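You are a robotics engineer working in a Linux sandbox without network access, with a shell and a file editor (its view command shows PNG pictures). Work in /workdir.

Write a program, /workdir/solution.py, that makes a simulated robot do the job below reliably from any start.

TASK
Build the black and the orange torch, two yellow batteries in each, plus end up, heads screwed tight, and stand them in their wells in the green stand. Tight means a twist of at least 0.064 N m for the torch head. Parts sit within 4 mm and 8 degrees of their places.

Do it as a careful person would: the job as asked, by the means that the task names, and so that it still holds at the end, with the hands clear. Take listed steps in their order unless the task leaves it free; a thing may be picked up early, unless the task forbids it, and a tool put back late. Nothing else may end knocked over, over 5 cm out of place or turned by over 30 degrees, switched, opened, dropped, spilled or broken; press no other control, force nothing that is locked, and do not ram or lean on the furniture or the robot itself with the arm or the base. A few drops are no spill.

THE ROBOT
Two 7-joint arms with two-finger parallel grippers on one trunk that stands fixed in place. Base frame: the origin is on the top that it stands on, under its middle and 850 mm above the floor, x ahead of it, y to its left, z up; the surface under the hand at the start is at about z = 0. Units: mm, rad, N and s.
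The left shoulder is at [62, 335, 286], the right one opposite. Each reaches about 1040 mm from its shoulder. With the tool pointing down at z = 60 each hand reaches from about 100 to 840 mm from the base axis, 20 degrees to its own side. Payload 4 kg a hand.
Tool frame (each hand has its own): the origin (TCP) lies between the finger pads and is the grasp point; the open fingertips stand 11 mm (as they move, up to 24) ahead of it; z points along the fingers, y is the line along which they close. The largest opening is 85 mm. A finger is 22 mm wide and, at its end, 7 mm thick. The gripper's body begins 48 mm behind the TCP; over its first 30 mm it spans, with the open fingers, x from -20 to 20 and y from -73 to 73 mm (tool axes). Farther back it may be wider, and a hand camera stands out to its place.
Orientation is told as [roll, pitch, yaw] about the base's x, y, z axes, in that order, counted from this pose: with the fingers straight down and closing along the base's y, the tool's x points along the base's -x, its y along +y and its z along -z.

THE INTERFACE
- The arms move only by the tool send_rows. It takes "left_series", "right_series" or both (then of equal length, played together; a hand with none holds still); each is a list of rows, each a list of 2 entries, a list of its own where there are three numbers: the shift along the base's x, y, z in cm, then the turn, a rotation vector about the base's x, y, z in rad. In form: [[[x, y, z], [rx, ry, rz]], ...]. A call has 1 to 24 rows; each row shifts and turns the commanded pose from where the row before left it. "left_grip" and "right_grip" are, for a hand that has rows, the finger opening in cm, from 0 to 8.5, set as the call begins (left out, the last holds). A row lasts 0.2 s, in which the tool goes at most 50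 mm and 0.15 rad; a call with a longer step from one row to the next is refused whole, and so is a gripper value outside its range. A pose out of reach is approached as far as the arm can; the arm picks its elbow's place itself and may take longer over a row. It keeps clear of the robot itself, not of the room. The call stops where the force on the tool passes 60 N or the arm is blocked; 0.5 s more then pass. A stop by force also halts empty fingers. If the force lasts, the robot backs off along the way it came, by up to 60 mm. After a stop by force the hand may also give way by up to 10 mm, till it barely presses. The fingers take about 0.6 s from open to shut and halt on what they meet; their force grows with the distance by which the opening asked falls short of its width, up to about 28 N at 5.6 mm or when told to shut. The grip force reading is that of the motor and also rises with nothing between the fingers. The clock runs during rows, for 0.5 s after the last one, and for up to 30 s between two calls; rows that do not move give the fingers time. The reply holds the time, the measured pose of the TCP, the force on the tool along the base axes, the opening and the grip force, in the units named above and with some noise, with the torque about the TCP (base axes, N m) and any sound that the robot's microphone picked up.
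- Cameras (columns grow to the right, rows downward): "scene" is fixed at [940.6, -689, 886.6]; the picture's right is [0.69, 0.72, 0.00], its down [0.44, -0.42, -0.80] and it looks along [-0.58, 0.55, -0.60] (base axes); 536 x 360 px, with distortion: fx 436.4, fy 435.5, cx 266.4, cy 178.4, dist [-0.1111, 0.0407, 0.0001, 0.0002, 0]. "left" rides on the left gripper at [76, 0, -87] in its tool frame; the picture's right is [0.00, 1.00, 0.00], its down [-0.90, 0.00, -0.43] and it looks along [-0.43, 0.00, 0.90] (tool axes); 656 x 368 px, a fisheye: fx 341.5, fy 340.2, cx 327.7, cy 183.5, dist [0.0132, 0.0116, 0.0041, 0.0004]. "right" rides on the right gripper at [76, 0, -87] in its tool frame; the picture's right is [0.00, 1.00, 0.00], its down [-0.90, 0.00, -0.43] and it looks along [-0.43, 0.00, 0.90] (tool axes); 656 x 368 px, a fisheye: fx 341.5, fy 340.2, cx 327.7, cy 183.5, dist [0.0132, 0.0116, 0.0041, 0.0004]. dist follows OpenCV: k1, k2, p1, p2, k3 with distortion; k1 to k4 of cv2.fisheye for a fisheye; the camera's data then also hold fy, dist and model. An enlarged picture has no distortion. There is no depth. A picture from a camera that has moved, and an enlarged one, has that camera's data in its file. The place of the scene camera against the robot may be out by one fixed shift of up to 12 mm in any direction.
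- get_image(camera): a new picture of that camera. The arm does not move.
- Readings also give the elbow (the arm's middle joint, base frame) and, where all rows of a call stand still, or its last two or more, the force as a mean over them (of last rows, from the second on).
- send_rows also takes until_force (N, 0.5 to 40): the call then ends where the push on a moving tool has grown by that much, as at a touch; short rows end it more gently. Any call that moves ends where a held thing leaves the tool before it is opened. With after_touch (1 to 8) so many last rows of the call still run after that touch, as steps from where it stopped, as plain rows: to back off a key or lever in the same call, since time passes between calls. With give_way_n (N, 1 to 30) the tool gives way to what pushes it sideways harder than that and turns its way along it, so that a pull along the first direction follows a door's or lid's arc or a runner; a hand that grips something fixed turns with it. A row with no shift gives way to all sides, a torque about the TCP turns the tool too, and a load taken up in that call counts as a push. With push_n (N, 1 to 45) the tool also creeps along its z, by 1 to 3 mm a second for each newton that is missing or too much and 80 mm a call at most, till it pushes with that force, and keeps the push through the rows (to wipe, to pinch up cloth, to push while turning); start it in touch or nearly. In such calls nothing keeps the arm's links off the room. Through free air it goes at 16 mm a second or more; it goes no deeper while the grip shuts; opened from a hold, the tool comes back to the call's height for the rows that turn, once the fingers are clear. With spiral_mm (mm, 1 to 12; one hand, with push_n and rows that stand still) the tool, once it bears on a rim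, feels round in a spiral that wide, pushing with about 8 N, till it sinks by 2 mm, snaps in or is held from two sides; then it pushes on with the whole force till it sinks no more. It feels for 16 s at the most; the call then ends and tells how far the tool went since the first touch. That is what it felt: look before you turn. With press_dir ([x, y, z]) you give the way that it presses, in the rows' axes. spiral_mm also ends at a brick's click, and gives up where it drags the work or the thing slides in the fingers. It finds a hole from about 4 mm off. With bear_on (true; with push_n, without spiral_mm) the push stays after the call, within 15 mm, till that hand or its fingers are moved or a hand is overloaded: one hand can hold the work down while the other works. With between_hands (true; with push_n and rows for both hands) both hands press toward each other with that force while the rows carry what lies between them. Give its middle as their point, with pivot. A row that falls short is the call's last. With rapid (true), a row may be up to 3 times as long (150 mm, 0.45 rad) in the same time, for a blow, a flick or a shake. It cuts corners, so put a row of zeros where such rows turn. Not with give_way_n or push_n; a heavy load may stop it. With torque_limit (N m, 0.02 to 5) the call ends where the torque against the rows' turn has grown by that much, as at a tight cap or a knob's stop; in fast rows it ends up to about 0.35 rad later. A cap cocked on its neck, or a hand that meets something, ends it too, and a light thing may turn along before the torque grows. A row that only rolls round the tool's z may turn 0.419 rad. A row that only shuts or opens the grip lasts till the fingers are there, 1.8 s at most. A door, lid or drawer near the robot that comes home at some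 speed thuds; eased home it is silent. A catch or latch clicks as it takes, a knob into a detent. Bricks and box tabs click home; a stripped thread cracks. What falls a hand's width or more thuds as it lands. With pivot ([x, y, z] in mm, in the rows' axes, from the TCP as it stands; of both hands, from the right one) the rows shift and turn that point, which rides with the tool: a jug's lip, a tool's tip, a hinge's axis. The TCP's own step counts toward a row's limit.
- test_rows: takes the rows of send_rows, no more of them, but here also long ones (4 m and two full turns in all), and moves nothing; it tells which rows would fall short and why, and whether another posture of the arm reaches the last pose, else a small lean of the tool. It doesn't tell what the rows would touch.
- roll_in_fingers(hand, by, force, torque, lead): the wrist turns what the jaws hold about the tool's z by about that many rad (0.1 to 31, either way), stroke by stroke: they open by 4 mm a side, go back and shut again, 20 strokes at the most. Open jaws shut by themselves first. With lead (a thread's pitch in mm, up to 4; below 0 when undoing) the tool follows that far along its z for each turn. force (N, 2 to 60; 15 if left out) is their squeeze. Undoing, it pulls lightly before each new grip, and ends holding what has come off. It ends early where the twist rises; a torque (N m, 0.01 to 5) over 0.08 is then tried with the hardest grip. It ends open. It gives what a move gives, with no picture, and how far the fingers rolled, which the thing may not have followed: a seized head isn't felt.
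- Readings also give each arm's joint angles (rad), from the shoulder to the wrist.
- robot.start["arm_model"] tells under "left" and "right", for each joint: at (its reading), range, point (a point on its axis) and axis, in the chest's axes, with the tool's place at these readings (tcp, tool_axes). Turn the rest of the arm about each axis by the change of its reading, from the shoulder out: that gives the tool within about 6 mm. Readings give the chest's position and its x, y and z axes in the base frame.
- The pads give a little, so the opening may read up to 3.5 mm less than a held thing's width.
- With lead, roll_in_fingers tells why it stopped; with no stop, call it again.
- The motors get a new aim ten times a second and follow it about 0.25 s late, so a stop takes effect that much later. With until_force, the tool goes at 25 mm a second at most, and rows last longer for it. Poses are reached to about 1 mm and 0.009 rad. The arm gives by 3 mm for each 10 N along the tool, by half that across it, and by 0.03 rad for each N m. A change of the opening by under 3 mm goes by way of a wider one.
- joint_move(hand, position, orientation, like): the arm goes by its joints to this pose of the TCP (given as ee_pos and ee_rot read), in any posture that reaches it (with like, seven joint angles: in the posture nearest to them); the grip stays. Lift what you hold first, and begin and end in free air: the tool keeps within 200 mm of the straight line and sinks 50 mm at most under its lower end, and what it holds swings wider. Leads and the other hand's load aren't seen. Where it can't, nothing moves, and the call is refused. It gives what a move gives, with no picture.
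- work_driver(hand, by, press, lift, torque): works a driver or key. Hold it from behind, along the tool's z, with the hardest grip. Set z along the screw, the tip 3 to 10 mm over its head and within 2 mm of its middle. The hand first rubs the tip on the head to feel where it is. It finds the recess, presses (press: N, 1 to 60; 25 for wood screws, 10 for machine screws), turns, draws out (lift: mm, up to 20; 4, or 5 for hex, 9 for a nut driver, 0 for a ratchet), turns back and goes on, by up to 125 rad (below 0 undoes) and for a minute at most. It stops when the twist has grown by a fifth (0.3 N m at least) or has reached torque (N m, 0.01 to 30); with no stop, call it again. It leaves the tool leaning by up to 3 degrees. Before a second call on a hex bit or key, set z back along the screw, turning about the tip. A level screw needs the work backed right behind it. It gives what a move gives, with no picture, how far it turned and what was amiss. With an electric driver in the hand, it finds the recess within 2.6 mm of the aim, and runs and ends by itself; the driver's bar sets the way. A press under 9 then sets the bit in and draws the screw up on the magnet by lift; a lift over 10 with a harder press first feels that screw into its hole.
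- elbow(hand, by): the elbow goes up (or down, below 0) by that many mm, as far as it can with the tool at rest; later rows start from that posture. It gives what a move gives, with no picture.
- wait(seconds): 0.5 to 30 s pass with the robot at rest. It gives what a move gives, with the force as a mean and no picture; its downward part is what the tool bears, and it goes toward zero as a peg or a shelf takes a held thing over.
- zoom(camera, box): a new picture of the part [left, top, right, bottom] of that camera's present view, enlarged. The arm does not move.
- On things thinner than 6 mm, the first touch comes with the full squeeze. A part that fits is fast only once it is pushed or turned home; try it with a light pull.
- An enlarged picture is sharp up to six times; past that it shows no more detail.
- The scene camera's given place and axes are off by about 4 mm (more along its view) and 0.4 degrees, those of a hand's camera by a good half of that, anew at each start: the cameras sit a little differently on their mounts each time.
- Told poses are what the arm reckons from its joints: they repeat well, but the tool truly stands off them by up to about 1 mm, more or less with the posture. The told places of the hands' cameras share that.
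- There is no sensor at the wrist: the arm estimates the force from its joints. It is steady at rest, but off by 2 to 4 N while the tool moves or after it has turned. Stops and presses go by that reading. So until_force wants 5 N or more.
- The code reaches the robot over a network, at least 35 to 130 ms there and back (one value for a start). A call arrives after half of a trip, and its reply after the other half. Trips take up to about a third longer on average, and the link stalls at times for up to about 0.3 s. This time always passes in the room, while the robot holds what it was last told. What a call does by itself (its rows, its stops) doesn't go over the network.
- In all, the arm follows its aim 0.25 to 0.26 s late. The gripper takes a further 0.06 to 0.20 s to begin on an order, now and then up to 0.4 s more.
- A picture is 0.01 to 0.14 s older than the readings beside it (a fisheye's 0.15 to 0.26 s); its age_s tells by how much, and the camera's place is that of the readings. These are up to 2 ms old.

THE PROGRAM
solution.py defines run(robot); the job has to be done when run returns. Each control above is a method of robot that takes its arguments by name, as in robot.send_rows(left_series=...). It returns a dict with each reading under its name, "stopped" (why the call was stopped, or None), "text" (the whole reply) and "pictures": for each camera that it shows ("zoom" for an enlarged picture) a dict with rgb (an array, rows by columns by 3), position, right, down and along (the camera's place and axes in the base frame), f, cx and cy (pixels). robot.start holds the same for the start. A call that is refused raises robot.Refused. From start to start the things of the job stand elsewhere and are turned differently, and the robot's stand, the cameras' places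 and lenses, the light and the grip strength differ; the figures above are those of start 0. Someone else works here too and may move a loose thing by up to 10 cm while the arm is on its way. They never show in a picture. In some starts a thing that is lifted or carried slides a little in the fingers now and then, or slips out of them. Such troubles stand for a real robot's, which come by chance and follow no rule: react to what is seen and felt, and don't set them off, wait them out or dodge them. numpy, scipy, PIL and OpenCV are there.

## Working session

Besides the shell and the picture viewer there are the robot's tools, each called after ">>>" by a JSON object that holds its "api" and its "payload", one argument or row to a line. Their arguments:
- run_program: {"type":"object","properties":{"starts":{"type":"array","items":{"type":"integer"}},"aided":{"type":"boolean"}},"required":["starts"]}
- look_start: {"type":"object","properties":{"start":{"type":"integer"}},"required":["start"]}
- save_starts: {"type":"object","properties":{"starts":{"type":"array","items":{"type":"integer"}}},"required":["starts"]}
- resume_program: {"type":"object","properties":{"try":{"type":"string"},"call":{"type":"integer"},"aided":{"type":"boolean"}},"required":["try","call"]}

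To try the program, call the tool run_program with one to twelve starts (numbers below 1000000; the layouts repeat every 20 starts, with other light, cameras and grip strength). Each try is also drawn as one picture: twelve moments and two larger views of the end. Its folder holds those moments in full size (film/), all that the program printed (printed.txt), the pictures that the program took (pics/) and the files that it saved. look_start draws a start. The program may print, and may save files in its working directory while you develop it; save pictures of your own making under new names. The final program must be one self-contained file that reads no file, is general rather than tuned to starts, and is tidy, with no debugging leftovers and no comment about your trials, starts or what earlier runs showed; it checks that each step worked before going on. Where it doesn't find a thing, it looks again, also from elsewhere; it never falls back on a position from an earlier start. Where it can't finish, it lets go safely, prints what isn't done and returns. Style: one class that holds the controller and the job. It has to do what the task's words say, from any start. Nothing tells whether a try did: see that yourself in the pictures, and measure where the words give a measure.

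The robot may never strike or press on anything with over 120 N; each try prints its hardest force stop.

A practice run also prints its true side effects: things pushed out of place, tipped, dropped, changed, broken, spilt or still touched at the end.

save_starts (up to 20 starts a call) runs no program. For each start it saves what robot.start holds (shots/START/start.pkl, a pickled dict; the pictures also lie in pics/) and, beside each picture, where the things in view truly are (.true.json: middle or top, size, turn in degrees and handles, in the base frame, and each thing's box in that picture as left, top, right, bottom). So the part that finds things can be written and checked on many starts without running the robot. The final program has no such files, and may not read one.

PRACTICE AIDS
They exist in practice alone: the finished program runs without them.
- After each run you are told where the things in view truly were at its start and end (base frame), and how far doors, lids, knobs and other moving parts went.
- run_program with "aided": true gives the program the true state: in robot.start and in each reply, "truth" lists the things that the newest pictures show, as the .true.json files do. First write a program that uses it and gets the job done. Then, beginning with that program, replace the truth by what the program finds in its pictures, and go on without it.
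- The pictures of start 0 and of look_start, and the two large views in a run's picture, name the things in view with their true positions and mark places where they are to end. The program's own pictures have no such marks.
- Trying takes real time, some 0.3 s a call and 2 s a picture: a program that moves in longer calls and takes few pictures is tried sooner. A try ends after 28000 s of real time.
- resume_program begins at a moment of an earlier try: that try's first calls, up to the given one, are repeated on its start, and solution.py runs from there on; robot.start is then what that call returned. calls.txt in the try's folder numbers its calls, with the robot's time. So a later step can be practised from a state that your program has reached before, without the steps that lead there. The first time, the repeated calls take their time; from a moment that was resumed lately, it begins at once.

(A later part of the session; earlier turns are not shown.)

View /workdir/runs/044_start180/film.png

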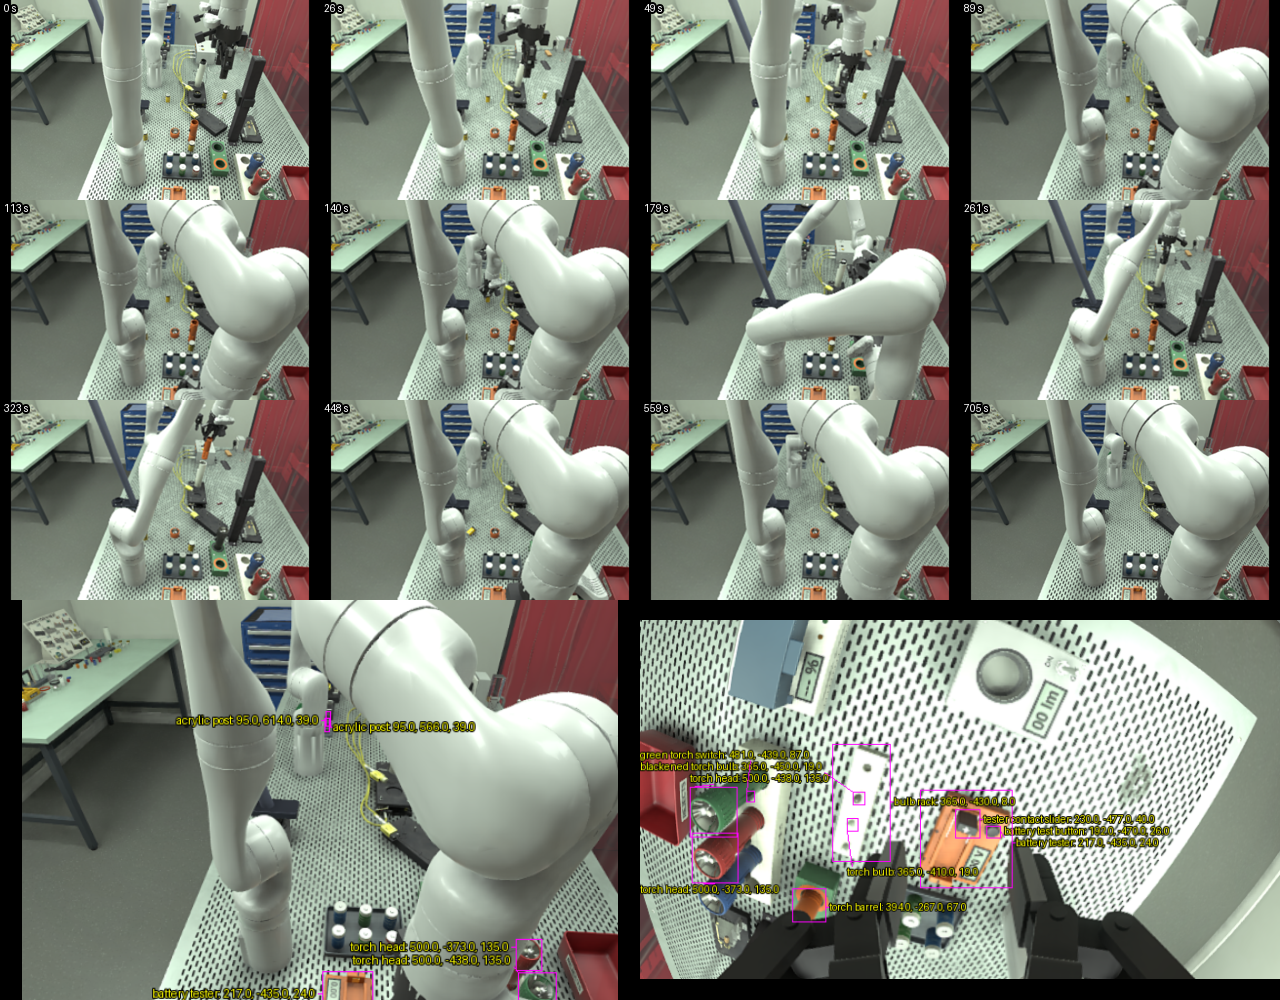

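```bash
cd /workdir && cat src/a_head.py && wc -l src/*.py
```

```text
"""Builds the black and the orange torch and stands them in their wells.

Each torch is built in the bench's slotted tube, which keeps the barrel from turning while the head is screwed on.
All parts are round, and are measured by laying their outlines on the edges in the hand cameras' pictures.
Lengths are in mm, angles in rad, and places in the base frame unless told otherwise.
"""
from dataclasses import dataclass, field, replace

import cv2
import numpy as np
from scipy.optimize import least_squares
from scipy.spatial.transform import Rotation, Slerp

UP = np.array([0.0, 0.0, 1.0])
TOOL_DOWN = np.diag([-1.0, 1.0, -1.0])
HANDS = ('left', 'right')
OTHER = {'left': 'right', 'right': 'left'}
SIDE = {'left': 1.0, 'right': -1.0}
STILL = [[0.0, 0.0, 0.0], [0.0, 0.0, 0.0]]
ROLL_LIMIT = 2.6
TWIST = 0.2                                     # N m, with which the heads are tightened

# Radius and length of the parts, and how far the fingers reach down them.
SIZES = {'battery': (13.0, 50.0), 'barrel': (16.5, 122.0), 'head': (21.3, 30.0), 'torch': (21.3, 142.0)}
FINGER_REACH = 23.0
SWITCH_LEVEL = 67.0                             # from a barrel's foot up to its switch
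PUSH_TRAVEL = 80.0                              # the farthest that the robot pushes on in one call

# Colour planes in which edges are sought.
LIGHT, YELLOW, ORANGE = range(3)

# Outlines, from the middle of the top face. A row is (kind, radius, level, plane, sign). 'side' is the pair of
# flanks, down to a further level; 'end' the silhouette of an end; 'band' a line round the wall; 'ring' a circle on
# an end face, or as deep in a recess as told, with the radius of its mouth; 'near' a ring's half toward the camera;
# and 'hint' such a half of the tube round the part, which helps to find it but not to measure it. The sign tells
# whether the plane rises or falls outward (for a band: toward the foot); 0 is either.
OUTLINES = {
    'yellow battery': [('ring', 12.55, -1.0, LIGHT, -1), ('side', 12.9, -10.0, YELLOW, -1, -46.0),
                       ('band', 12.7, -8.4, YELLOW, 1), ('band', 12.7, -48.4, YELLOW, -1),
                       ('ring', 12.5, -49.5, LIGHT, 0)],
    'black well': [('ring', 19.4, 0.0, LIGHT, -1), ('ring', 27.0, 0.0, LIGHT, 1)],
    'orange well': [('ring', 19.3, 0.0, ORANGE, 1), ('ring', 27.0, 0.0, ORANGE, -1)],
    'tube': [('ring', 17.35, 0.0, LIGHT, 1), ('end', 20.7, 0.0, LIGHT, -1)],
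}
for name, paint, fall, border in (('black', LIGHT, 1, 0), ('orange', ORANGE, -1, -1)):
    OUTLINES[name + ' rim'] = [('ring', 14.05, 0.0, LIGHT, 1), ('end', 16.35, -1.1, paint, fall),
                               ('hint', 17.35, -14.0, LIGHT, 1)]
    OUTLINES[name + ' barrel'] = OUTLINES[name + ' rim'][:2] + [
        ('side', 16.4, -4.0, paint, fall, -118.0), ('end', 16.3, -122.0, paint, fall)]
    OUTLINES[name + ' lens'] = [('near', 18.7, -0.1, paint, -fall), ('ring', 18.75, -1.2, paint, -fall, 1.0, 18.7),
                                ('end', 21.2, 0.0, paint, border), ('side', 21.6, -8.0, paint, border, -24.0)]
    OUTLINES[name + ' head'] = OUTLINES[name + ' lens'] + [
        ('end', 20.7, -30.0, paint, border), ('ring', 17.0, -30.0, LIGHT, 0),
        ('ring', 12.45, -19.6, LIGHT, 1, 10.4, 16.3), ('ring', 3.0, -25.9, LIGHT, -1, 4.0, 16.3)]
    OUTLINES[name + ' torch'] = OUTLINES[name + ' lens'] + [
        ('side', 16.4, -45.0, paint, border, -138.0), ('end', 16.3, -142.0, paint, border)]

# The bench's fixed furniture, from the middle of the green stand, with y from the orange well to the black one.
WELL_SPACING, WELL_TOP, WELL_DEPTH = 84.0, 40.0, 34.0
TUBE_MOUTH, TUBE_AXIS, TUBE_DEPTH = (-54.2, 490.8, 208.4), (0.07, -0.12, 0.99), 108.0
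PROUD = 14.0                                    # by so much a barrel stands out of the tube
NEST = (-72.5, 403.0, 36.0)
# Boxes (x, y, half x, half y, turn, rounding, bottom, top) to keep clear of.
FURNITURE = np.array([
    (0, 0, 31, 77, 0, 0, 0, 40),            # green stand
    (-72, 450, 55, 110, 0, 0, 0, 36),       # fixture plate
    (-114, 458, 14, 30, 0.75, 0, 30, 59),   # its sensor and plugs
    (-144, 501, 0, 17, 0.75, 6, 39, 55),
    (-97, 329, 0, 9, 0.15, 4, 8, 20),
    (-64, 508, 12, 14, 0, 22, 0, 150),      # tube, with its leads
    (-56, 494, 2, 4, 0, 22, 0, 208),
    (-17, 226, 83, 44, -0.84, 0, 0, 27),    # second fixture
    (-89, 244, 24, 12, -0.87, 0, 0, 41),
    (-112, 281, 17, 0, -0.93, 6, 28, 42),
    (-24, 252, 7, 7, -0.84, 0, 0, 88),
    (31, 195, 7, 7, -0.84, 0, 0, 88),
    (176, 202, 48, 85, 0, 0, 0, 21),        # bulb fixture
    (178, 196, 36, 52, 0, 0, 0, 58),
    (137, 170, 26, 38, 0, 0, 0, 310),
    (87, 128, 23, 23, 0, 0, 0, 452),        # lamp post
    (87, 128, 31, 30, 0, 0, 0, 250),
    (105, -114, 37, 133, 0, 0, 0, 40),      # rack and its torches
    (105, -147, 0, 65, 0, 24, 0, 151),
    (-150, -44, 81, 58, 0, 0, 0, 15),       # tray and its batteries
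    (-150, -47, 67, 44, 0, 0, 0, 55),
    (-35, -194, 22, 86, 0, 0, 0, 40),       # spare bulbs
    (-180, -194, 52, 66, 0, 0, 0, 55),      # battery tester
    (-150, -440, 65, 55, 0, 0, 0, 70),      # meters and supply
    (110, -380, 75, 80, 0, 0, 0, 80),
    (20, 1010, 100, 120, 0, 0, 0, 150),
    (-300, 815, 22, 45, 0, 0, 0, 70),       # post holder
    (177, 879, 2, 52, 0.14, 22, 0, 21),     # parts dish
    (-160, 560, 35, 290, 0, 0, 0, 1),       # cables
    (55, 385, 25, 20, 0, 0, 0, 1),
], float)

# The robot's own mast and arm mounts, as such boxes in the base frame.
MAST = np.array([(0, 0, 0, 0, 0, 51, 0, 42), (0, 0, 28, 28, 0, 11, 42, 62), (0, 0, 0, 0, 0, 30, 62, 86),
                 (-16, 0, 90, 26, 0, 0, 86, 115), (-5, 0, 25, 20, 0, 0, 86, 250), (-45, 0, 30, 20, 0, 0, 86, 480),
                 (-95, 0, 40, 20, 0, 0, 86, 900)], float)
MOUNTS = np.array([(60, 330, 0, 0, 0, 50, 0, 330), (60, -330, 0, 0, 0, 50, 0, 330)], float)

# Spheres that cover an arm's links: the shares of wrist, elbow and shoulder in the centre, and the radius.
ARM = np.array([(0.85, 0.15, 0, 62), (0.68, 0.32, 0, 62), (0.51, 0.49, 0, 64), (0.34, 0.66, 0, 68), (0.17, 0.83, 0, 72),
                (0, 1, 0, 76), (0, 0.82, 0.18, 74), (0, 0.64, 0.36, 72), (0, 0.46, 0.54, 72)])


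# Geometry

def norm(v):
    return np.linalg.norm(v, axis=-1)


def unit(v):
    v = np.asarray(v, float)
    return v / (norm(v)[..., None] + 1e-12)


def dot(a, b):
    return np.sum(a * b, axis=-1)


def aside(v, axis):
    """The part of v that is square to axis."""
    return v - axis * dot(v, axis)[..., None]


def across(v, axis):
    return unit(aside(v, axis))


def turn(vector):
    return Rotation.from_rotvec(vector).as_matrix()


def frame(z, x):
    """The axes (as columns) with this z, and x as near to the given one as may be."""
    z = unit(z)
    x = across(np.asarray(x, float), z)
    return np.stack(np.broadcast_arrays(x, np.cross(z, x), z), axis=-1)


def square_to(axis):
    """Two unit vectors that are square to axis and to each other; the second is level."""
    return frame(axis, UP if abs(axis[2]) < 0.95 else [1.0, 0.0, 0.0]).T[:2]


def around(axis, count):
    """So many unit vectors, evenly spread round an axis."""
    angles = np.arange(count) * 2 * np.pi / count
    return np.column_stack([np.cos(angles), np.sin(angles)]) @ square_to(axis)


def angle(a, b):
    return np.arccos(np.clip(dot(unit(a), unit(b)), -1, 1))


def angle_about(axis, a, b):
    """The angle by which a must turn about axis to point toward b."""
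    a, b = aside(a, axis), aside(b, axis)
    return np.arctan2(dot(np.cross(a, b), axis), dot(a, b))


def swing(a, b):
    """The least rotation that takes direction a to direction b."""
    return turn(unit(np.cross(a, b)) * angle(a, b))


def grid(*spans, step):
    """All shifts on a grid that reaches as far as each of these vectors, both ways."""
    shifts = np.zeros((1, 3))
    for span in spans:
        count = int(norm(span) / step)
        shifts = (shifts[:, None] + np.outer(np.arange(-count, count + 1) * step, unit(span))).reshape(-1, 3)
    return shifts


def fingertip(opening):
    """How far ahead of the TCP the fingertips stand at this opening."""
    return np.interp(opening, [0, 26, 45, 65, 85], [24.5, 24.0, 22.0, 18.0, 11.0])


def hand_spheres(opening):
    """Spheres (x, y, z, radius), in the tool frame, that cover the hand."""
    half, tip = opening / 2, fingertip(opening)
    finger = [(x, half + 4, tip - 4, 4.5) for x in (-7, 7)]
    finger += [(x, half + 6.5, tip - z, 7) for x in (-5, 5) for z in (13, 24, 35)]
    finger += [(x, half + 17, tip - 52, 12) for x in (-6, 6)]
    finger += [(0, half / 2 + 33, -52, 18), (0, half / 5 + 47, -72, 18), (0, 18, -75, 27)]
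    body = [(0, 0, -112, 40), (-38, 0, -90, 21), (-38, 0, -112, 21), (81, 0, -96, 24), (55, 0, -112, 16),
            (60, 24, -155, 30), (60, -24, -155, 30)] + [(0, 0, z, 46) for z in (-155, -195, -235, -275)]
    return np.array(finger + [(x, -y, z, r) for x, y, z, r in finger] + body + [(0, 0, -310, 58)], float)


def placed(spheres, position, axes):
    """Spheres of the tool frame, at tool poses (..., 3) and (..., 3, 3)."""
    centres = position[..., None, :] + spheres[:, :3] @ np.swapaxes(axes, -1, -2)
    return np.concatenate([centres, np.broadcast_to(spheres[:, 3:], centres.shape[:-1] + (1,))], axis=-1)


def beyond(*offsets):
    """The distance to a box from a point that lies so far beyond it along each of its axes; below 0 inside."""
    return np.sqrt(np.sum(np.maximum(offsets, 0) ** 2, axis=0)) + np.minimum(np.max(offsets, axis=0), 0)


def beside_boxes(points, boxes):
    """How far each point is from each box, seen from above: (..., boxes)."""
    dx, dy = points[..., 0, None] - boxes[:, 0], points[..., 1, None] - boxes[:, 1]
    cos, sin = np.cos(boxes[:, 4]), np.sin(boxes[:, 4])
    return beyond(np.abs(cos * dx + sin * dy) - boxes[:, 2], np.abs(cos * dy - sin * dx) - boxes[:, 3]) - boxes[:, 5]


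def box_distances(points, boxes):
    """How far each point is from the nearest of the boxes."""
    levels = points[..., 2, None]
    return beyond(beside_boxes(points, boxes), np.maximum(levels - boxes[:, 7], boxes[:, 6] - levels)).min(axis=-1)


def box_gaps(spheres, boxes):
    """For each set of spheres (..., n, 4) the least gap to the boxes."""
    return (box_distances(spheres, boxes) - spheres[..., 3]).min(axis=-1)


def sphere_gaps(spheres, others):
    """For each set of spheres (..., n, 4) the least gap to the other spheres (m, 4)."""
    a, b = spheres[..., :3], others[:, :3]
    gaps = np.sqrt(np.maximum(dot(a, a)[..., None] - 2 * a @ b.T + dot(b, b), 0)) - others[:, 3]
    return (gaps.min(axis=-1) - spheres[..., 3]).min(axis=-1)


   230 src/a_head.py
   454 src/b_vision.py
   460 src/c_control.py
   303 src/d_find.py
   550 src/e_job.py
     4 src/f_run.py
  2001 total
```

```bash
cd /workdir && sed -n 1,290p src/e_job.py
```

```text
    # Handling

    @staticmethod
    def off_floor(part, positions, axes, width):
        """The positions, raised as needed to keep the fingers off what a part rests on."""
        lowest = positions[:, 2] + fingertip(width) * axes[:, 2, 2] - np.abs(axes[:, 2, :2]) @ [11, width / 2 + 12]
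        return positions + np.outer(np.maximum(part.floor + 2.5 - lowest, 0), UP)

    def side_grasps(self, part, tilts, reach=FINGER_REACH):
        """Grasps all round a part near its top: positions, axes, ways out, tilts against its axis, and the width.

        With a tilt above zero the camera sees the part more from the side.
        """
        tilt, toward = np.repeat(tilts, 24)[:, None], np.tile(around(part.axis, 24), (len(tilts), 1))
        cos, sin = np.cos(tilt), np.sin(tilt)
        axes = frame(-part.axis * cos - toward * sin, toward * cos - part.axis * sin)
        fair = (axes[:, 2, 2] < -0.4) & (np.abs(axes[:, 2, 1]) < 0.28)
        axes, tilt, width = axes[fair], tilt[fair], 2 * part.radius
        positions = part.top - (reach - fingertip(width) * np.cos(tilt) - 11 * np.abs(np.sin(tilt))) * part.axis
        ways_out = 0 * positions + (part.axis if part.sunk else UP)
        return self.off_floor(part, positions, axes, width), axes, ways_out, tilt[:, 0], width

    def end_grasps(self, part):
        """Such grasps by the two ends of a lying part, with their tilts about its axis."""
        tilt = np.radians(np.tile(np.arange(-60, 61, 15), 2))
        ways_out = turn(np.outer(tilt, part.axis)) @ across(UP, part.axis)
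        axes = frame(-ways_out, np.cross(np.outer(np.repeat([-1, 1], len(tilt) // 2), part.axis), ways_out))
        positions = part.middle + (fingertip(part.length) - 8) * ways_out
        return self.off_floor(part, positions, axes, part.length), axes, ways_out, tilt, part.length

    @staticmethod
    def takings(hold):
        """The axes, in the frame of the tool that holds a part, with which the other hand can take it by its top."""
        axes, holder = frame(-hold.axis, around(hold.axis, 4)), hand_spheres(hold.widths[0])
        tops = np.tile(hold.top, (4, 1))
        gaps = [sphere_gaps(placed(hand_spheres(2 * hold.radius + play), tops + back * hold.axis, axes), holder)
                for play, back in ((0, 0), (22, 0), (22, 30))]
        return axes[(np.min(gaps, axis=0) > 2) & (not hold.by_ends)]

    def clear_grasps(self, part, hands, tilts):
        """All grasps for which there is room, each with a cost and its tilt, the cheapest first.

        For a fallen part, those with half a pad come late, and those that graze the margin round its neighbours last.
        """
        ends, crosswise = (part, part.reversed), np.radians([-90, 90])
        kinds = [self.side_grasps(end, tilts) for end in ends]
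        if part.lying and part.length > 100:
            kinds.append(self.side_grasps(part.reversed, crosswise, FINGER_REACH + 30))
        elif part.lying:
            kinds += [self.end_grasps(part)] + [self.side_grasps(end, crosswise, FINGER_REACH / 2) for end in ends]
        options = []
        for hand in hands:
            for kind, (positions, axes, ways_out, tilt, width) in enumerate(kinds):
                costs = np.minimum(np.abs(tilt) * 4, 5) + self.effort(hand, positions, axes) + 25 * (kind > 2)
                costs += 15 * np.abs(axes[:, 2, 1]) * part.lying + 3 * ((tilt < -0.4) | (tilt > 1.1)) * (kind == 0)
                for vain in part.vain_axes:
                    costs += 5 * (np.abs(axes[:, :, 1] @ vain[:, 1]) > 0.9)
                    costs += 5 * (np.sum(axes * vain, axis=(1, 2)) > 2.75)
                for play in (20.0, 11.0, 6.0):
                    gaps = [self.room(hand, positions + rise * ways_out, axes, width + play, [part])
                            for rise in (0, 15, max(70, part.sunk + 35))]
                    total = costs + 40 / play + np.maximum(20 - np.minimum(gaps[1], gaps[2] - 10), 0) / 4
                    least = np.min(gaps, axis=0)
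                    total += np.clip(4 - gaps[0], 0, 4) * (not part.lying)
                    total += (least <= 0.5) * (40 - 4 * np.clip(least, -5, 1))
                    for i in np.flatnonzero(least > (-3.5 if part.lying else 0.5)):
                        grasp = Grasp(hand, positions[i], axes[i], ways_out[i], width + play, kind == 0)
                        options.append((total[i], abs(tilt[i]), grasp))
        return sorted(options, key=lambda option: option[0])

    def plan_grasp(self, part, seat, hands=HANDS, tilts=np.radians(np.arange(-90, 91, 15))):
        """The best grasp: if it may be, one by the top with which the hand can take the part straight to the seat.

        Next come those from which it is stood up anew or passes to the other hand, last those that only move it.
        """
        axial = replace(part, top=np.zeros(3), axis=-UP, key=None)
        onward = {hand: self.seat_poses(OTHER[hand], axial, seat)[2].min() if seat else np.inf for hand in hands}
        least, best = np.inf, None
        for cost, tilt, grasp in self.clear_grasps(part, hands, tilts):
            if cost > least:
                break
            hold = part.gripped(grasp.position, grasp.axes)
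            if not grasp.direct:
                cost += 4 + min(onward[grasp.hand], 8) if len(self.takings(hold)) else 25
            elif seat:
                further = self.seat_poses(grasp.hand, hold, seat)[2].min()
                grasp.direct = bool(np.isfinite(further))
                cost += further if grasp.direct else 8 if tilt < 1.1 or part.length > 100 else 25
            if cost < least:
                least, best = cost, grasp
        if best is None:
            raise Trouble(f'no hand can grip the {part}')
        return best

    def seat_poses(self, hand, hold, seat):
        """Tool poses that bring the held part's foot to the mouth of a seat, and their costs (inf: it can't be)."""
        keys = around(seat.axis, 24) if seat.key is None or hold.key is None else seat.key[None]
        positions, axes = hold.tool_poses(seat.top + hold.length * seat.axis, seat.axis, keys)
        opening = 2 * hold.radius + 16
        things = [part for part in self.parts if part.top is not None and norm(part.top - seat.top) < 10]
        gaps = [self.room(hand, positions - depth * seat.axis, axes, opening, things)
                for depth in (seat.depth - (14 if seat.outline else 3), -40)]
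        costs = self.strain(hand, positions + 40 * seat.axis, axes) + np.maximum(30 - gaps[1], 0) / 10
        return positions, axes, np.where(np.min(gaps, axis=0) > 6, costs, np.inf)

    def approach(self, part, seat, **limits):
        """Sets the open fingers of a fitting hand about a part. Returns the grasp."""
        if part.top is None:
            self.search([part])
        if part.lying:
            self.examine_end(part)
        try:
            grasp = self.plan_grasp(part, seat, **limits)
        except Trouble:
            if not part.sunk:
                part.missed.append(part.middle)
                part.lose()
            raise
        hand = grasp.hand
        self.park(OTHER[hand])
        self.grip(hand, grasp.opening)
        try:
            self.hover(hand, grasp.position + 70 * grasp.way_out, grasp.axes, part.outline, part.top, part.axis)
            self.examine(hand, part)
            self.park(OTHER[hand])
            grasp = self.plan_grasp(part, seat, hands=[hand], **limits)
            above = grasp.position + (55 if part.lying else FINGER_REACH + 9) * grasp.way_out
            self.grip(hand, grasp.opening)
            self.go(hand, above, grasp.axes)
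            self.settle(hand, above, grasp.axes, grasp.way_out)
            stopped = all(self.line(hand, grasp.position, grasp.axes, step=4, until_force=7) for _ in range(2))
            if stopped and norm(self.position(hand) - grasp.position) > 3:
                self.move(hand, above + 20 * grasp.way_out)
                raise Trouble(f'the {hand} hand met something beside the {part}')
        except Trouble:
            part.vain_axes += [grasp.axes] * (part.top is not None)
            raise
        return grasp

    def take(self, hand, part, pose):
        """Shuts the fingers on a part at this pose. Returns whether they hold it."""
        opening = self.opening(hand)
        self.grip(hand, 0)
        hold = pose.gripped(self.position(hand), self.axes(hand))
        if not hold.widths[0] - 6 < self.opening(hand) < hold.widths[1] + 3:
            self.grip(hand, opening)
            return False
        if not hold.by_ends:
            hold.top, hold.axis = hold.top * [1, 0, 1], unit(hold.axis * [1, 0, 1])
        self.held[hand], self.hold[hand] = part, hold
        return True

    def pick(self, part, seat):
        grasp = self.approach(part, seat)
        hand, self.taken_by[grasp.hand] = grasp.hand, grasp
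        held = self.take(hand, part, part)
        self.shift(hand, (part.sunk + 35) * grasp.way_out, step=12)
        if not held:
            raise Trouble(f'the {hand} hand missed the {part}')
        if part.lying and not self.hold[hand].by_ends:
            self.gauge(hand)

    def meeting(self, giver):
        """Poses of both hands at which the part that one holds can pass to the other."""
        taker, hold = OTHER[giver], self.hold[giver]
        tops = np.array([[x, y, z] for x in (260.0, 320, 380) for y in (-70, 0, 70) for z in (190, 260, 330)])
        directions = unit([[x, SIDE[taker], z] for x in (-0.6, -0.3, 0, 0.3, 0.6) for z in (-0.5, 0, 0.5)])
        poses = [(*hold.tool_poses(top, axis, around(axis, 12)), np.tile(top, (12, 1)), np.tile(axis, (12, 1)))
                 for top in tops for axis in directions]
        takings = self.takings(hold)
        positions, axes, tops, directions = (np.concatenate(column * len(takings)) for column in zip(*poses))
        taking = axes @ np.repeat(takings, len(axes) // len(takings), axis=0)
        stops = [(giver, positions, axes), (giver, positions - 80 * axes[:, :, 2], axes), (taker, tops, taking),
                 (taker, tops + 90 * directions, taking)]
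        ease = np.min([np.minimum(self.reach_margin(*stop), 100 * (ROLL_LIMIT - np.abs(self.roll(*stop))))
                       for stop in stops], axis=0)
        best = np.argsort(tops[:, 2] / 30 + 6 * angle(axes[:, :, 2], -UP) - np.minimum(ease, 35))[:200]
        gaps = np.min([self.room(hand, p[best], a[best], 65) for hand, p, a in stops], axis=0)
        if gaps.max() < 15:
            raise Trouble('the hands cannot meet')
        index = best[np.argmax(gaps >= min(30, gaps.max()))]
        return positions[index], axes[index], taking[index]

    def hand_over(self, giver):
        """Passes a part that is held by its foot to the other hand, which takes it by its top."""
        taker, part = OTHER[giver], self.held[giver]
        position, axes, taking = self.meeting(giver)
        self.park(taker)
        self.go(giver, position, axes)
        self.grip(taker, 2 * part.radius + 22)
        pose = self.load(giver)
        self.go(taker, pose.top + 170 * pose.axis, taking)
        try:
            self.move(taker, pose.top + 65 * pose.axis, taking)
            self.check_hold(giver)
            fingers = placed(hand_spheres(self.opening(giver)), self.position(giver), self.axes(giver))
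            view = dict(self.close_up(taker, pose.top, pose.radius + 22), cover=fingers)
            plane = square_to(pose.axis)
            top = match(view, pose.outline, [(pose.top, pose.axis, grid(*(16 * plane), step=1.2))], 1.2)[1]
            found = fit([view], pose.outline, top, pose.axis, np.vstack([20 * plane, 3 * pose.axis]), 0.06 * plane,
                        reaches=(2.5, 1.5, 0.8, 0.5))
            if found.share < 0.45:
                raise Trouble(f'the {part} does not show in the {giver} hand')
            pose.top, pose.axis = found.top, found.axis
            pose.key = find_tab(view, pose) if part.kind == 'barrel' else None
            self.hold[giver] = pose.gripped(self.position(giver), self.axes(giver))
            taking = frame(-pose.axis, taking[:, 0])
            goal = pose.top - (FINGER_REACH - fingertip(2 * part.radius)) * pose.axis
            if self.clearance(taker, goal + np.outer([0, 32], pose.axis), taking, self.opening(taker)).min() < 12:
                raise Trouble(f'the {taker} arm has no room to take the {part}')
            self.settle(taker, goal + 32 * pose.axis, taking, pose.axis)
            self.line(taker, goal, taking, step=4, until_force=7)
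            self.check_hold(giver)
            if norm(self.position(taker) - goal) > 4 or not self.take(taker, part, pose):
                raise Trouble(f'the {taker} hand missed the {part}')
        except Trouble:
            self.shift(taker, -110 * self.axes(taker)[:, 2])
            raise
        self.taken_by.pop(taker, None)
        self.release(giver, 22)
        self.shift(giver, -80 * self.axes(giver)[:, 2])
        self.park(giver)

    def depth(self, hand, seat):
        """How deep the foot of the held part is in a seat."""
        return (seat.top - self.load(hand).foot) @ seat.axis

    def lower(self, hand, seat, depth):
        """Lowers the held part gently along a seat's axis, until it is that deep or bears. Returns how deep it is."""
        reached = [self.depth(hand, seat)] * 2
        while self.line(hand, self.position(hand) - (depth - reached[-1]) * seat.axis, step=2, until_force=5):
            reached.append(self.depth(hand, seat))
            if reached[-1] > seat.depth - 2 or reached[-1] < reached[-3 if reached[-1] > 20 else -2] + 1.5:
                break
        return self.depth(hand, seat)

    def feel_in(self, hand, seat):
        """Feels round on the rim of a seat, pushing lightly, until the held part sinks in."""
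        self.call('send_rows', **{hand + '_series': [STILL] * 3}, push_n=4, spiral_mm=4,
                  press_dir=(-seat.axis).tolist())
        self.check_hold(hand)

    def lead_in(self, hand, seat, goal=SWITCH_LEVEL - 22):
        """Takes a barrel into the tube, but not as far as its switch, which the rim could slide.

        To that end, feeling for the mouth begins so high that the push runs out in time.
        """
        for _ in range(3):
            depth = self.lower(hand, seat, goal)
            if depth < 20:
                self.shift(hand, (depth + PUSH_TRAVEL - goal) * seat.axis)
                self.feel_in(hand, seat)
            if self.depth(hand, seat) > 20:
                return self.line_up(hand, seat)
        self.shift(hand, (self.depth(hand, seat) + 30) * seat.axis, step=12)
        raise Trouble(f'the {self.held[hand]} did not go into the {seat.outline}')

    def line_up(self, hand, seat):
        """Looks how a barrel has rolled in the fingers on its way into the tube, and aims its switch at the slot."""
        barrel, plane = self.load(hand), square_to(seat.axis)
        view = self.close_up(hand, barrel.top, barrel.radius + 12)
        found = fit([view], OUTLINES[barrel.colour + ' rim'], barrel.top, barrel.axis,
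                    np.vstack([3 * plane, seat.axis]), 0.01 * plane, reaches=(3.0, 1.5, 0.8, 0.5))
        key = find_tab(view, replace(barrel, top=found.top)) if found.share > 0.5 else None
        if key is not None:
            self.hold[hand].key = self.axes(hand).T @ key
        self.settle(hand, *self.aligned(hand, seat, min(self.depth(hand, seat), SWITCH_LEVEL - 3)), seat.axis)

    def turn_in(self, hand, seat, goal):
        """Turns a barrel whose switch bears on the tube to and fro, to find the slot. Returns its depth."""
        self.line_up(hand, seat)
        position, axes, pivot = self.position(hand), self.axes(hand), self.load(hand).top
        for by in (0, 0.04, -0.04, 0.09, -0.09, 0.15, -0.15, 0.22, -0.22):
            rotation = turn(by * seat.axis)
            self.move(hand, pivot + rotation @ (position - pivot), rotation @ axes)
            if self.lower(hand, seat, goal) > SWITCH_LEVEL + 5:
                break
        return self.depth(hand, seat)

    def aligned(self, hand, seat, depth):
        """The tool's pose at which the held part is in line with a seat, and that deep in it."""
        hold = self.hold[hand]
        axes = swing(self.load(hand).axis, seat.axis) @ self.axes(hand)
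        if seat.key is not None:
            axes = turn(seat.axis * angle_about(seat.axis, axes @ hold.key, seat.key)) @ axes
        return seat.top - axes @ hold.foot - depth * seat.axis, axes

    def align(self, hand, seat, height):
        """Sets the held part in line with a seat, its foot that high over the mouth."""
        self.go(hand, *self.aligned(hand, seat, -28))
```

```bash
cd /workdir && sed -n 290,550p src/e_job.py; cat src/f_run.py
```

```text
        self.go(hand, *self.aligned(hand, seat, -28))
        self.settle(hand, *self.aligned(hand, seat, -height), seat.axis)

    def insert(self, hand, seat):
        """Puts the held part into a seat and lets it go."""
        part = self.held[hand]
        self.park(OTHER[hand])
        positions, axes, costs = self.seat_poses(hand, self.hold[hand], seat)
        best = np.argmin(costs + self.effort(hand, positions, axes))
        self.hover(hand, positions[best] + 38 * seat.axis, axes[best], OUTLINES[seat.outline], seat.top, seat.axis)
        if not self.gauge(hand) or (seat.key is not None and self.hold[hand].key is None):
            raise Trouble(f'it does not show how the {part} sits in the hand')
        view = dict(self.close_up(hand, seat.top, 36), cover=self.load(hand).spheres())
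        found = fit_standing(view, OUTLINES[seat.outline], seat.top, seat.axis, 3)
        if found.share > (0.4 if norm(found.top - seat.top) < 3 else 0.8):
            seat.top = found.top
        elif found.share < 0.4 and found.count > 60 and dot(unit(view['eye'] - seat.top), seat.axis) > 0.6:
            raise Trouble(f'the {seat.outline} is not where it was')
        self.align(hand, seat, 6)
        if seat.key is not None:
            self.lead_in(hand, seat)
        goal = seat.depth + 1.5 * seat.firm
        depth = self.lower(hand, seat, goal)
        for _ in range(3):
            if seat.stops_switch(depth):
                depth = self.turn_in(hand, seat, goal)
            elif depth < seat.depth - (1 if seat.firm else 4):
                self.feel_in(hand, seat)
                depth = self.depth(hand, seat)
                if 3 < depth < seat.depth - 2 and not seat.stops_switch(depth):
                    depth = self.lower(hand, seat, goal)
        if depth < seat.depth - (2.8 if seat.firm else 8):
            self.shift(hand, (depth + 30) * seat.axis, step=12)
            raise Trouble(f'the {part} did not go into the {seat.outline}')
        self.release(hand)
        self.shift(hand, 45 * seat.axis, step=20)

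    def free_spots(self, hand, seat, room):
        """The spots of the bench that have that much room round them, the handiest first."""
        spots = grid([240, 0, 0], [0, 330, 0], step=30) + [330, 30, 0]
        probes = np.column_stack([spots, np.zeros(len(spots))])[:, None]
        free = np.minimum(box_gaps(probes, np.vstack([self.boxes, MOUNTS])),
                          sphere_gaps(probes, np.concatenate(self.loose_spheres())))
        away = sum(norm(aside(spots - place, UP)) for place in [self.position(hand)] + ([seat.top] if seat else []))
        order = np.argsort(away / 8 - np.minimum(free, room + 35))
        return spots[order[free[order] > room]]

    def set_down(self, hand, seat):
        """Stands the held part on a free spot of the bench from which a hand can take it straight to the seat."""
        part = self.held[hand]
        for spot in self.free_spots(hand, seat, 40)[:80]:
            place = Seat(None, spot, UP, 0.0, True)
            positions, axes, costs = self.seat_poses(hand, self.hold[hand], place)
            standing = Part(part.colour, part.kind, spot + part.length * UP)
            try:
                if np.isfinite(costs).any() and (not seat or self.plan_grasp(standing, seat).direct):
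                    break
            except Trouble:
                continue
        else:
            raise Trouble(f'there is no room to stand the {part} up')
        self.park(OTHER[hand])
        self.go(hand, positions + 38 * UP, axes, costs + self.effort(hand, positions, axes))
        self.align(hand, place, 8 if self.gauge(hand) else 26)
        self.lower(hand, place, 4)
        standing = self.load(hand)
        part.top, part.axis, part.key, part.sunk = standing.foot * [1, 1, 0] + part.length * UP, UP, standing.key, 0.0
        self.release(hand, 20)
        self.shift(hand, 45 * UP, step=20)

    def lay_down(self, hand, seat):
        """Puts the held part on a free spot of the bench, to rest there as it did where it was picked up."""
        part, grasp = self.held[hand], self.taken_by[hand]
        spots = self.free_spots(hand, seat, 20 + part.length / 2)[:10]
        middles = np.repeat(spots, 12, axis=0) + (part.middle[2] - part.floor) * UP
        turns = turn(np.outer(np.arange(len(middles)) * np.pi / 6, UP))
        positions, axes = middles + turns @ (grasp.position - part.middle), turns @ grasp.axes
        costs = self.effort(hand, positions, axes) + np.arange(len(middles)) / 100
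        costs[self.room(hand, positions + 10 * UP, axes, grasp.opening) < 8] = np.inf
        self.park(OTHER[hand])
        best = self.go(hand, positions + 30 * UP, axes, costs)
        self.line(hand, positions[best] - UP, axes[best], step=2, until_force=5)
        part.top = middles[best] + turns[best] @ (part.top - part.middle)
        part.axis, part.key = turns[best] @ part.axis, None
        part.vain_axes.append(axes[best])
        self.release(hand, 14)
        self.shift(hand, 45 * UP, step=20)

    def put_down(self, hand, seat=None):
        """Stands the held part on the bench or, if the hand can't, lays it down."""
        part = self.held[hand]
        try:
            if self.by_top(hand):
                return self.set_down(hand, seat)
        except Trouble as trouble:
            if not self.held[hand] or hand not in self.taken_by or part.sunk:
                raise
            print(trouble)
        self.lay_down(hand, seat)

    def can_insert(self, hand, seat):
        """Whether the hand can put what it holds into the seat; a barrel's switch has to show for that."""
        hold = self.hold[hand]
        top_shows = dot(unit(self.camera[hand]['eye'] - hold.top), hold.axis) >= 0.25
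        blind = seat.key is not None and hold.key is None and not top_shows
        return self.by_top(hand) and not blind and np.isfinite(self.seat_poses(hand, hold, seat)[2]).any()

    def bring(self, part, seat, seated):
        """Takes a part to a seat, turning it over or regripping it as needed, until seated() sees it there."""
        tries, in_doubt = 0, False
        for _ in range(30):
            hand = self.holder(part)
            try:
                if hand is None and in_doubt:
                    in_doubt = False
                    if seated():
                        return
                elif hand is None and len(part.vain_axes) > 11:
                    break
                elif hand is None:
                    tries = 0
                    self.pick(part, seat)
                elif tries < 2 and self.can_insert(hand, seat):
                    tries, in_doubt = tries + 1, True
                    self.insert(hand, seat)
                elif tries < 2 and not self.by_top(hand) and len(self.takings(self.hold[hand])):
                    tries += 1
                    self.hand_over(hand)
                    tries = 0
                else:
                    in_doubt = False
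                    self.put_down(hand, seat)
            except Missing:
                raise
            except Trouble as trouble:
                print(trouble)
        raise Trouble(f'the {part} could not be put into the {seat.outline}')

    # The job

    def survey(self):
        """Finds the furniture and the parts, and works out how the cameras sit."""
        self.find_stand()
        loose = [Part('yellow', 'battery') for _ in range(4)] + [Part('orange', 'barrel'), Part('orange', 'head')]
        barrel = Part('black', 'barrel', self.tube.top + PROUD * self.tube.axis, self.tube.axis, sunk=TUBE_DEPTH)
        self.parts = loose + [barrel, Part('black', 'head', self.nest, -UP)]
        self.search(loose)
        error = self.calibrate('right', 'orange well', self.wells['orange'].top, UP)[0].top - self.wells['orange'].top
        for well in self.wells.values():
            well.top = well.top + error
        found, views = self.calibrate('left', 'black rim', barrel.top, barrel.axis)
        barrel.top, barrel.axis = found.top, found.axis
        tabs = [tab for tab in (find_tab(view, barrel) for view in views) if tab is not None]
        if not tabs:
            raise Trouble("the black barrel's switch is not to be seen")
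        self.tube.top, self.tube.axis = found.top - PROUD * found.axis, found.axis
        self.tube.key = across(np.median(tabs, axis=0), found.axis)

    def part(self, colour, kind):
        return next(part for part in self.parts if (part.colour, part.kind) == (colour, kind))

    def mount_barrel(self, colour):
        barrel = self.part(colour, 'barrel')
        if not barrel.sunk:
            self.bring(barrel, self.tube, lambda: self.sits(barrel, self.tube, TUBE_DEPTH))

    def load_batteries(self, colour):
        """Loads the nearest two batteries. One that is lost or hemmed in is left till the others are used."""
        barrel, count = self.part(colour, 'barrel'), 0
        while count < 2:
            batteries = [part for part in self.parts if part.kind == 'battery']
            battery = min(batteries, key=lambda part: np.inf if part.top is None else norm(part.top - barrel.top))

            def loaded():
                if self.count_batteries(barrel) == count + 1:
                    return True
                battery.lose(battery.near if battery.top is None else barrel.top)
                return False

            rim = Seat(colour + ' rim', barrel.top, barrel.axis, battery.length - FINGER_REACH - 3, False)
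            try:
                self.bring(battery, rim, loaded)
            except Missing:
                if all(part.top is None for part in batteries):
                    raise
                battery.missed.clear()
            else:
                self.parts.remove(battery)
                count += 1

    def fit_head(self, colour):
        barrel, head = self.part(colour, 'barrel'), self.part(colour, 'head')
        rim = Seat(colour + ' rim', barrel.top, barrel.axis, 7.4, True)
        for _ in range(3):
            if not head.sunk:
                self.bring(head, rim, lambda: self.sits(head, rim, rim.depth))
            try:
                self.screw(head, rim)
            except Trouble as trouble:
                print(trouble)
                continue
            self.parts.remove(barrel)
            head.kind, head.sunk = 'torch', TUBE_DEPTH
            head.top = rim.top + aside(head.top - rim.top, rim.axis) + 20 * rim.axis
            return
        raise Trouble(f'the {head} could not be screwed on')

    def screw(self, head, rim):
        """Turns the head until the twist rises after the thread's full turn, and tries that twist once more."""
        hand = self.approach(head, None, tilts=np.zeros(1)).hand
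        self.grip(hand, 0)
        for _ in range(5 if self.opening(hand) > 2 * head.radius - 6 else 0):
            reply = self.call('roll_in_fingers', hand=hand, by=7.5, force=20, torque=TWIST, lead=2.6)
            rolled, rose = reply['fingers rolled'], 'twist' in str(reply['stopped'])
            head.turned += rolled
            if rose and head.turned > 4 and rolled < 0.3:
                self.shift(hand, 45 * head.axis, step=20)
                return
            if rose and head.turned <= 4:
                self.call('roll_in_fingers', hand=hand, by=-head.turned - 1, force=20, lead=-2.6)
                head.turned = 0.0
            if head.turned == 0 or not rose:
                self.grip(hand, 0)
                self.feel_in(hand, rim)
        self.grip(hand, 2 * head.radius + 20)
        self.shift(hand, 45 * head.axis, step=20)
        raise Trouble(f'the {head} does not screw tight')

    def stand(self, colour):
        torch, well = self.part(colour, 'torch'), self.wells[colour]
        self.bring(torch, well, lambda: self.sits(torch, well, well.depth))

    def withdraw(self):
        """Sets down what a hand still holds, and takes both hands clear."""
        for hand in HANDS:
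            try:
                if self.held[hand]:
                    self.put_down(hand)
            except Trouble as trouble:
                print(trouble)
        for hand in HANDS:
            try:
                self.park(hand)
            except Trouble as trouble:
                print(trouble)

    def work(self):
        steps = [('find the parts', self.survey, ())]
        for colour in ('black', 'orange'):
            steps += [(f'put the {colour} barrel in the tube', self.mount_barrel, (colour,)),
                      (f'load the {colour} barrel', self.load_batteries, (colour,)),
                      (f'screw on the {colour} head', self.fit_head, (colour,)),
                      (f'stand the {colour} torch in its well', self.stand, (colour,))]
        try:
            while steps:
                steps[0][1](*steps[0][2])
                steps.pop(0)
            print('Both torches are built and stand in their wells.')
        except Trouble as trouble:
            print(f'Stopped: {trouble}. Not done: ' + '; '.join(step[0] for step in steps) + '.')
        self.withdraw()


def run(robot):
    TorchBuilder(robot).work()
```

```bash
cd /workdir && awk '{printf "%s:%s:%s ", $1,$2,substr($4,1,6)} END{print ""}' runs/044_start180/calls.txt | fold -w 4000 | sed 's/send_r/S/g; s/joint_/J/g; s/get_im/G/g; s/zoom/Z/g'; ls runs/044_start180/pics | grep png | tr '\n' ' '
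```

```text
1:1.2:S 2:2.2:S 3:2.3:G 4:2.6:Z 5:2.8:G 6:3.0:Z 7:3.2:Z 8:3.9:Z 9:4.1:Z 10:5.1:Z 11:5.3:Z 12:6.4:Z 13:8.1:Z 14:9.9:Z 15:11.8:G 16:11.9:Z 17:12.1:Z 18:13.1:Z 19:14.1:Z 20:16.0:Z 21:19.9:J 22:22.2:S 23:24.0:J 24:26.4:S 25:28.2:J 26:30.5:S 27:32.1:J 28:34.1:S 29:35.8:J 30:37.8:S 31:37.9:G 32:38.1:Z 33:40.2:S 34:40.3:G 35:42.8:S 36:45.0:S 37:46.9:J 38:49.1:S 39:49.2:G 40:51.5:S 41:51.6:G 42:51.8:Z 43:53.4:Z 44:57.0:S 45:58.8:S 46:58.9:G 47:59.1:Z 48:63.6:S 49:65.5:J 50:65.7:Z 51:67.1:S 52:67.2:Z 53:69.5:S 54:71.5:S 55:71.6:Z 56:73.7:S 57:76.0:J 58:77.8:S 59:77.9:Z 60:79.4:S 61:79.5:Z 62:82.6:S 63:85.3:J 64:87.4:S 65:89.3:S 66:91.6:J 67:91.8:Z 68:93.2:S 69:93.3:Z 70:95.2:S 71:97.0:S 72:97.1:Z 73:99.0:S 74:100.8:S 75:100.9:Z 76:102.6:S 77:102.7:Z 78:104.2:S 79:106.4:S 80:106.5:Z 81:107.8:S 82:108.6:S 83:109.4:S 84:111.6:S 85:112.8:S 86:114.0:S 87:115.9:S 88:117.5:S 89:117.6:Z 90:117.7:Z 91:118.8:S 92:119.6:S 93:123.4:S 94:124.6:S 95:125.9:S 96:127.4:S 97:127.5:Z 98:128.7:S 99:130.7:S 100:132.6:S 101:132.7:Z 102:133.9:S 103:134.7:S 104:135.5:S 105:136.3:S 106:138.7:S 107:139.9:S 108:141.1:S 109:143.0:S 110:144.8:S 111:144.9:Z 112:145.0:Z 113:146.1:S 114:146.9:S 115:150.5:S 116:151.7:S 117:152.9:S 118:154.3:S 119:154.4:Z 120:155.7:S 121:158.1:S 122:158.2:Z 123:159.4:S 124:160.2:S 125:161.0:S 126:161.8:S 127:164.2:S 128:165.9:S 129:167.2:S 130:169.3:S 131:171.2:J 132:173.0:S 133:174.0:S 134:176.4:S 135:178.9:S 136:180.3:S 137:180.4:Z 138:181.5:S 139:182.3:S 140:184.7:S 141:186.8:S 142:188.0:S 143:189.2:S 144:191.3:S 145:193.5:S 146:195.7:S 147:197.9:S 148:200.3:S 149:200.4:Z 150:200.5:Z 151:201.7:S 152:202.5:S 153:203.3:S 154:204.1:S 155:206.3:S 156:207.6:S 157:208.8:S 158:210.2:S 159:210.3:Z 160:211.4:S 161:212.6:S 162:212.8:Z 163:213.8:S 164:214.7:S 165:215.5:S 166:216.3:S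 167:218.7:S 168:220.4:S 169:260.9:roll_i 170:272.8:roll_i 171:274.0:S 172:275.6:S 173:275.7:Z 174:277.1:S 175:277.9:S 176:278.7:S 177:279.5:S 178:281.7:S 179:283.2:S 180:286.4:S 181:288.8:S 182:291.0:S 183:291.1:Z 184:291.3:Z 185:292.7:S 186:293.5:S 187:294.3:S 188:295.1:S 189:299.9:S 190:301.1:S 191:302.3:S 192:303.8:S 193:303.9:Z 194:305.2:S 195:306.6:S 196:306.7:Z 197:309.1:S 198:310.2:S 199:311.0:S 200:311.8:S 201:314.2:S 202:315.9:S 203:317.1:S 204:319.5:S 205:322.0:S 206:322.1:Z 207:322.3:Z 208:323.4:S 209:324.2:S 210:326.2:S 211:327.6:S 212:328.6:S 213:342.4:S 214:342.5:Z 215:343.6:S 216:344.6:S 217:346.8:S 218:348.4:S 219:349.8:S 220:358.3:S 221:360.3:S 222:361.3:S 223:362.5:S 224:364.4:S 225:364.5:Z 226:366.0:S 227:368.6:S 228:371.0:S 229:371.1:Z 230:372.5:S 231:373.3:S 232:374.1:S 233:376.6:S 234:377.8:S 235:379.0:S 236:381.6:S 237:383.8:J 238:386.2:S 239:386.3:Z 240:386.4:Z 241:387.5:S 242:388.3:S 243:389.1:S 244:392.7:S 245:393.7:S 246:394.9:S 247:397.5:S 248:397.6:Z 249:400.4:S 250:403.6:S 251:407.2:J 252:408.2:S 253:410.8:S 254:41
3.8:S 255:417.4:J 256:419.6:S 257:421.9:J 258:422.0:Z 259:423.4:S 260:424.2:S 261:425.1:S 262:427.4:S 263:429.2:S 264:430.4:S 265:431.5:S 266:432.7:S 267:435.4:wait 268:437.8:S 269:440.1:S 270:442.7:J 271:442.8:Z 272:442.9:G 273:443.1:Z 274:444.1:Z 275:445.0:Z 276:446.6:Z 277:447.9:Z 278:448.7:Z 279:449.6:Z 280:453.9:S 281:455.8:J 282:458.1:S 283:460.2:J 284:462.6:S 285:464.9:J 286:467.1:S 287:469.4:J 288:469.5:G 289:472.3:S 290:475.0:S 291:477.4:S 292:477.5:G 293:477.7:Z 294:480.0:S 295:480.1:Z 296:483.0:S 297:485.9:J 298:488.2:S 299:490.3:J 300:491.3:S 301:494.2:S 302:497.6:J 303:500.2:S 304:500.3:Z 305:501.4:S 306:502.2:S 307:505.6:S 308:506.8:S 309:508.1:S 310:509.2:S 311:511.6:S 312:513.6:S 313:515.6:S 314:515.8:Z 315:516.0:G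 316:516.2:Z 317:519.1:S 318:519.2:Z 319:522.1:S 320:524.3:S 321:526.5:J 322:528.7:S 323:530.2:J 324:530.3:Z 325:531.5:S 326:532.3:S 327:533.1:S 328:536.5:S 329:537.5:S 330:538.7:S 331:538.8:Z 332:541.5:S 333:544.1:S 334:544.2:Z 335:544.4:Z 336:545.4:S 337:546.2:S 338:547.0:S 339:547.8:S 340:549.8:S 341:551.1:S 342:559.4:S 343:560.5:S 344:561.8:S 345:563.8:S 346:566.0:J 347:568.0:S 348:568.1:Z 349:569.3:S 350:571.3:S 351:573.1:S 352:573.2:Z 353:574.5:S 354:575.4:S 355:576.2:S 356:577.0:S 357:579.4:S 358:581.1:S 359:582.3:S 360:584.9:S 361:587.3:S 362:587.4:Z 363:587.5:Z 364:588.6:S 365:589.4:S 366:590.2:S 367:591.0:S 368:592.8:S 369:594.4:S 370:595.4:S 371:596.7:S 372:598.1:S 373:598.2:Z 374:599.6:S 375:600.9:S 376:601.0:Z 377:602.1:S 378:602.9:S 379:603.7:S 380:604.5:S 381:606.7:S 382:608.4:S 383:649.2:roll_i 384:661.1:roll_i 385:662.3:S 386:663.9:S 387:664.0:Z 388:665.4:S 389:666.2:S 390:668.6:S 391:670.3:S 392:673.3:S 393:675.9:S 394:678.0:S 395:679.7:J 396:681.7:S 397:681.8:Z 398:681.9:Z 399:683.0:S 400:683.8:S 401:684.6:S 402:685.4:S 403:690.2:S 404:691.4:S 405:692.7:S 406:694.4:S 407:694.5:Z 408:696.9:S 409:699.1:S 410:701.0:J 411:703.2:S 412:705.1:J 
000_left.png 000_right.png 000_scene.png 003_right.png 004_zoom.png 005_left.png 006_zoom.png 007_zoom.png 008_zoom.png 009_zoom.png 010_zoom.png 012_zoom.png 013_zoom.png 014_zoom.png 015_zoom.png 016_right.png 018_zoom.png 019_zoom.png 020_zoom.png 021_zoom.png 022_zoom.png 037_right.png 038_zoom.png 040_right.png 047_right.png 049_right.png 050_zoom.png 051_zoom.png 055_right.png 056_zoom.png 060_zoom.png 062_zoom.png 066_zoom.png 071_zoom.png 073_zoom.png 081_zoom.png 083_zoom.png 087_zoom.png 091_zoom.png 093_zoom.png 097_zoom.png 107_zoom.png 108_zoom.png 117_zoom.png 122_zoom.png 133_zoom.png 134_zoom.png 142_zoom.png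 145_zoom.png 163_zoom.png 177_zoom.png 178_zoom.png 187_zoom.png 191_zoom.png 204_zoom.png 215_zoom.png 216_zoom.png 225_zoom.png 229_zoom.png 239_zoom.png 240_zoom.png 249_zoom.png 261_zoom.png 265_zoom.png 276_zoom.png 277_zoom.png 285_zoom.png 296_zoom.png 310_zoom.png 311_left.png 312_zoom.png 313_zoom.png 314_zoom.png 315_zoom.png 316_zoom.png 318_zoom.png 319_zoom.png 328_right.png 333_right.png 334_zoom.png 336_zoom.png 346_zoom.png 356_zoom.png 357_left.png 358_zoom.png 360_zoom.png 367_zoom.png 374_zoom.png 377_zoom.png 378_zoom.png 392_zoom.png 396_zoom.png 406_zoom.png 407_zoom.png 418_zoom.png 421_zoom.png 433_zoom.png 443_zoom.png 444_zoom.png 454_zoom.png 
```

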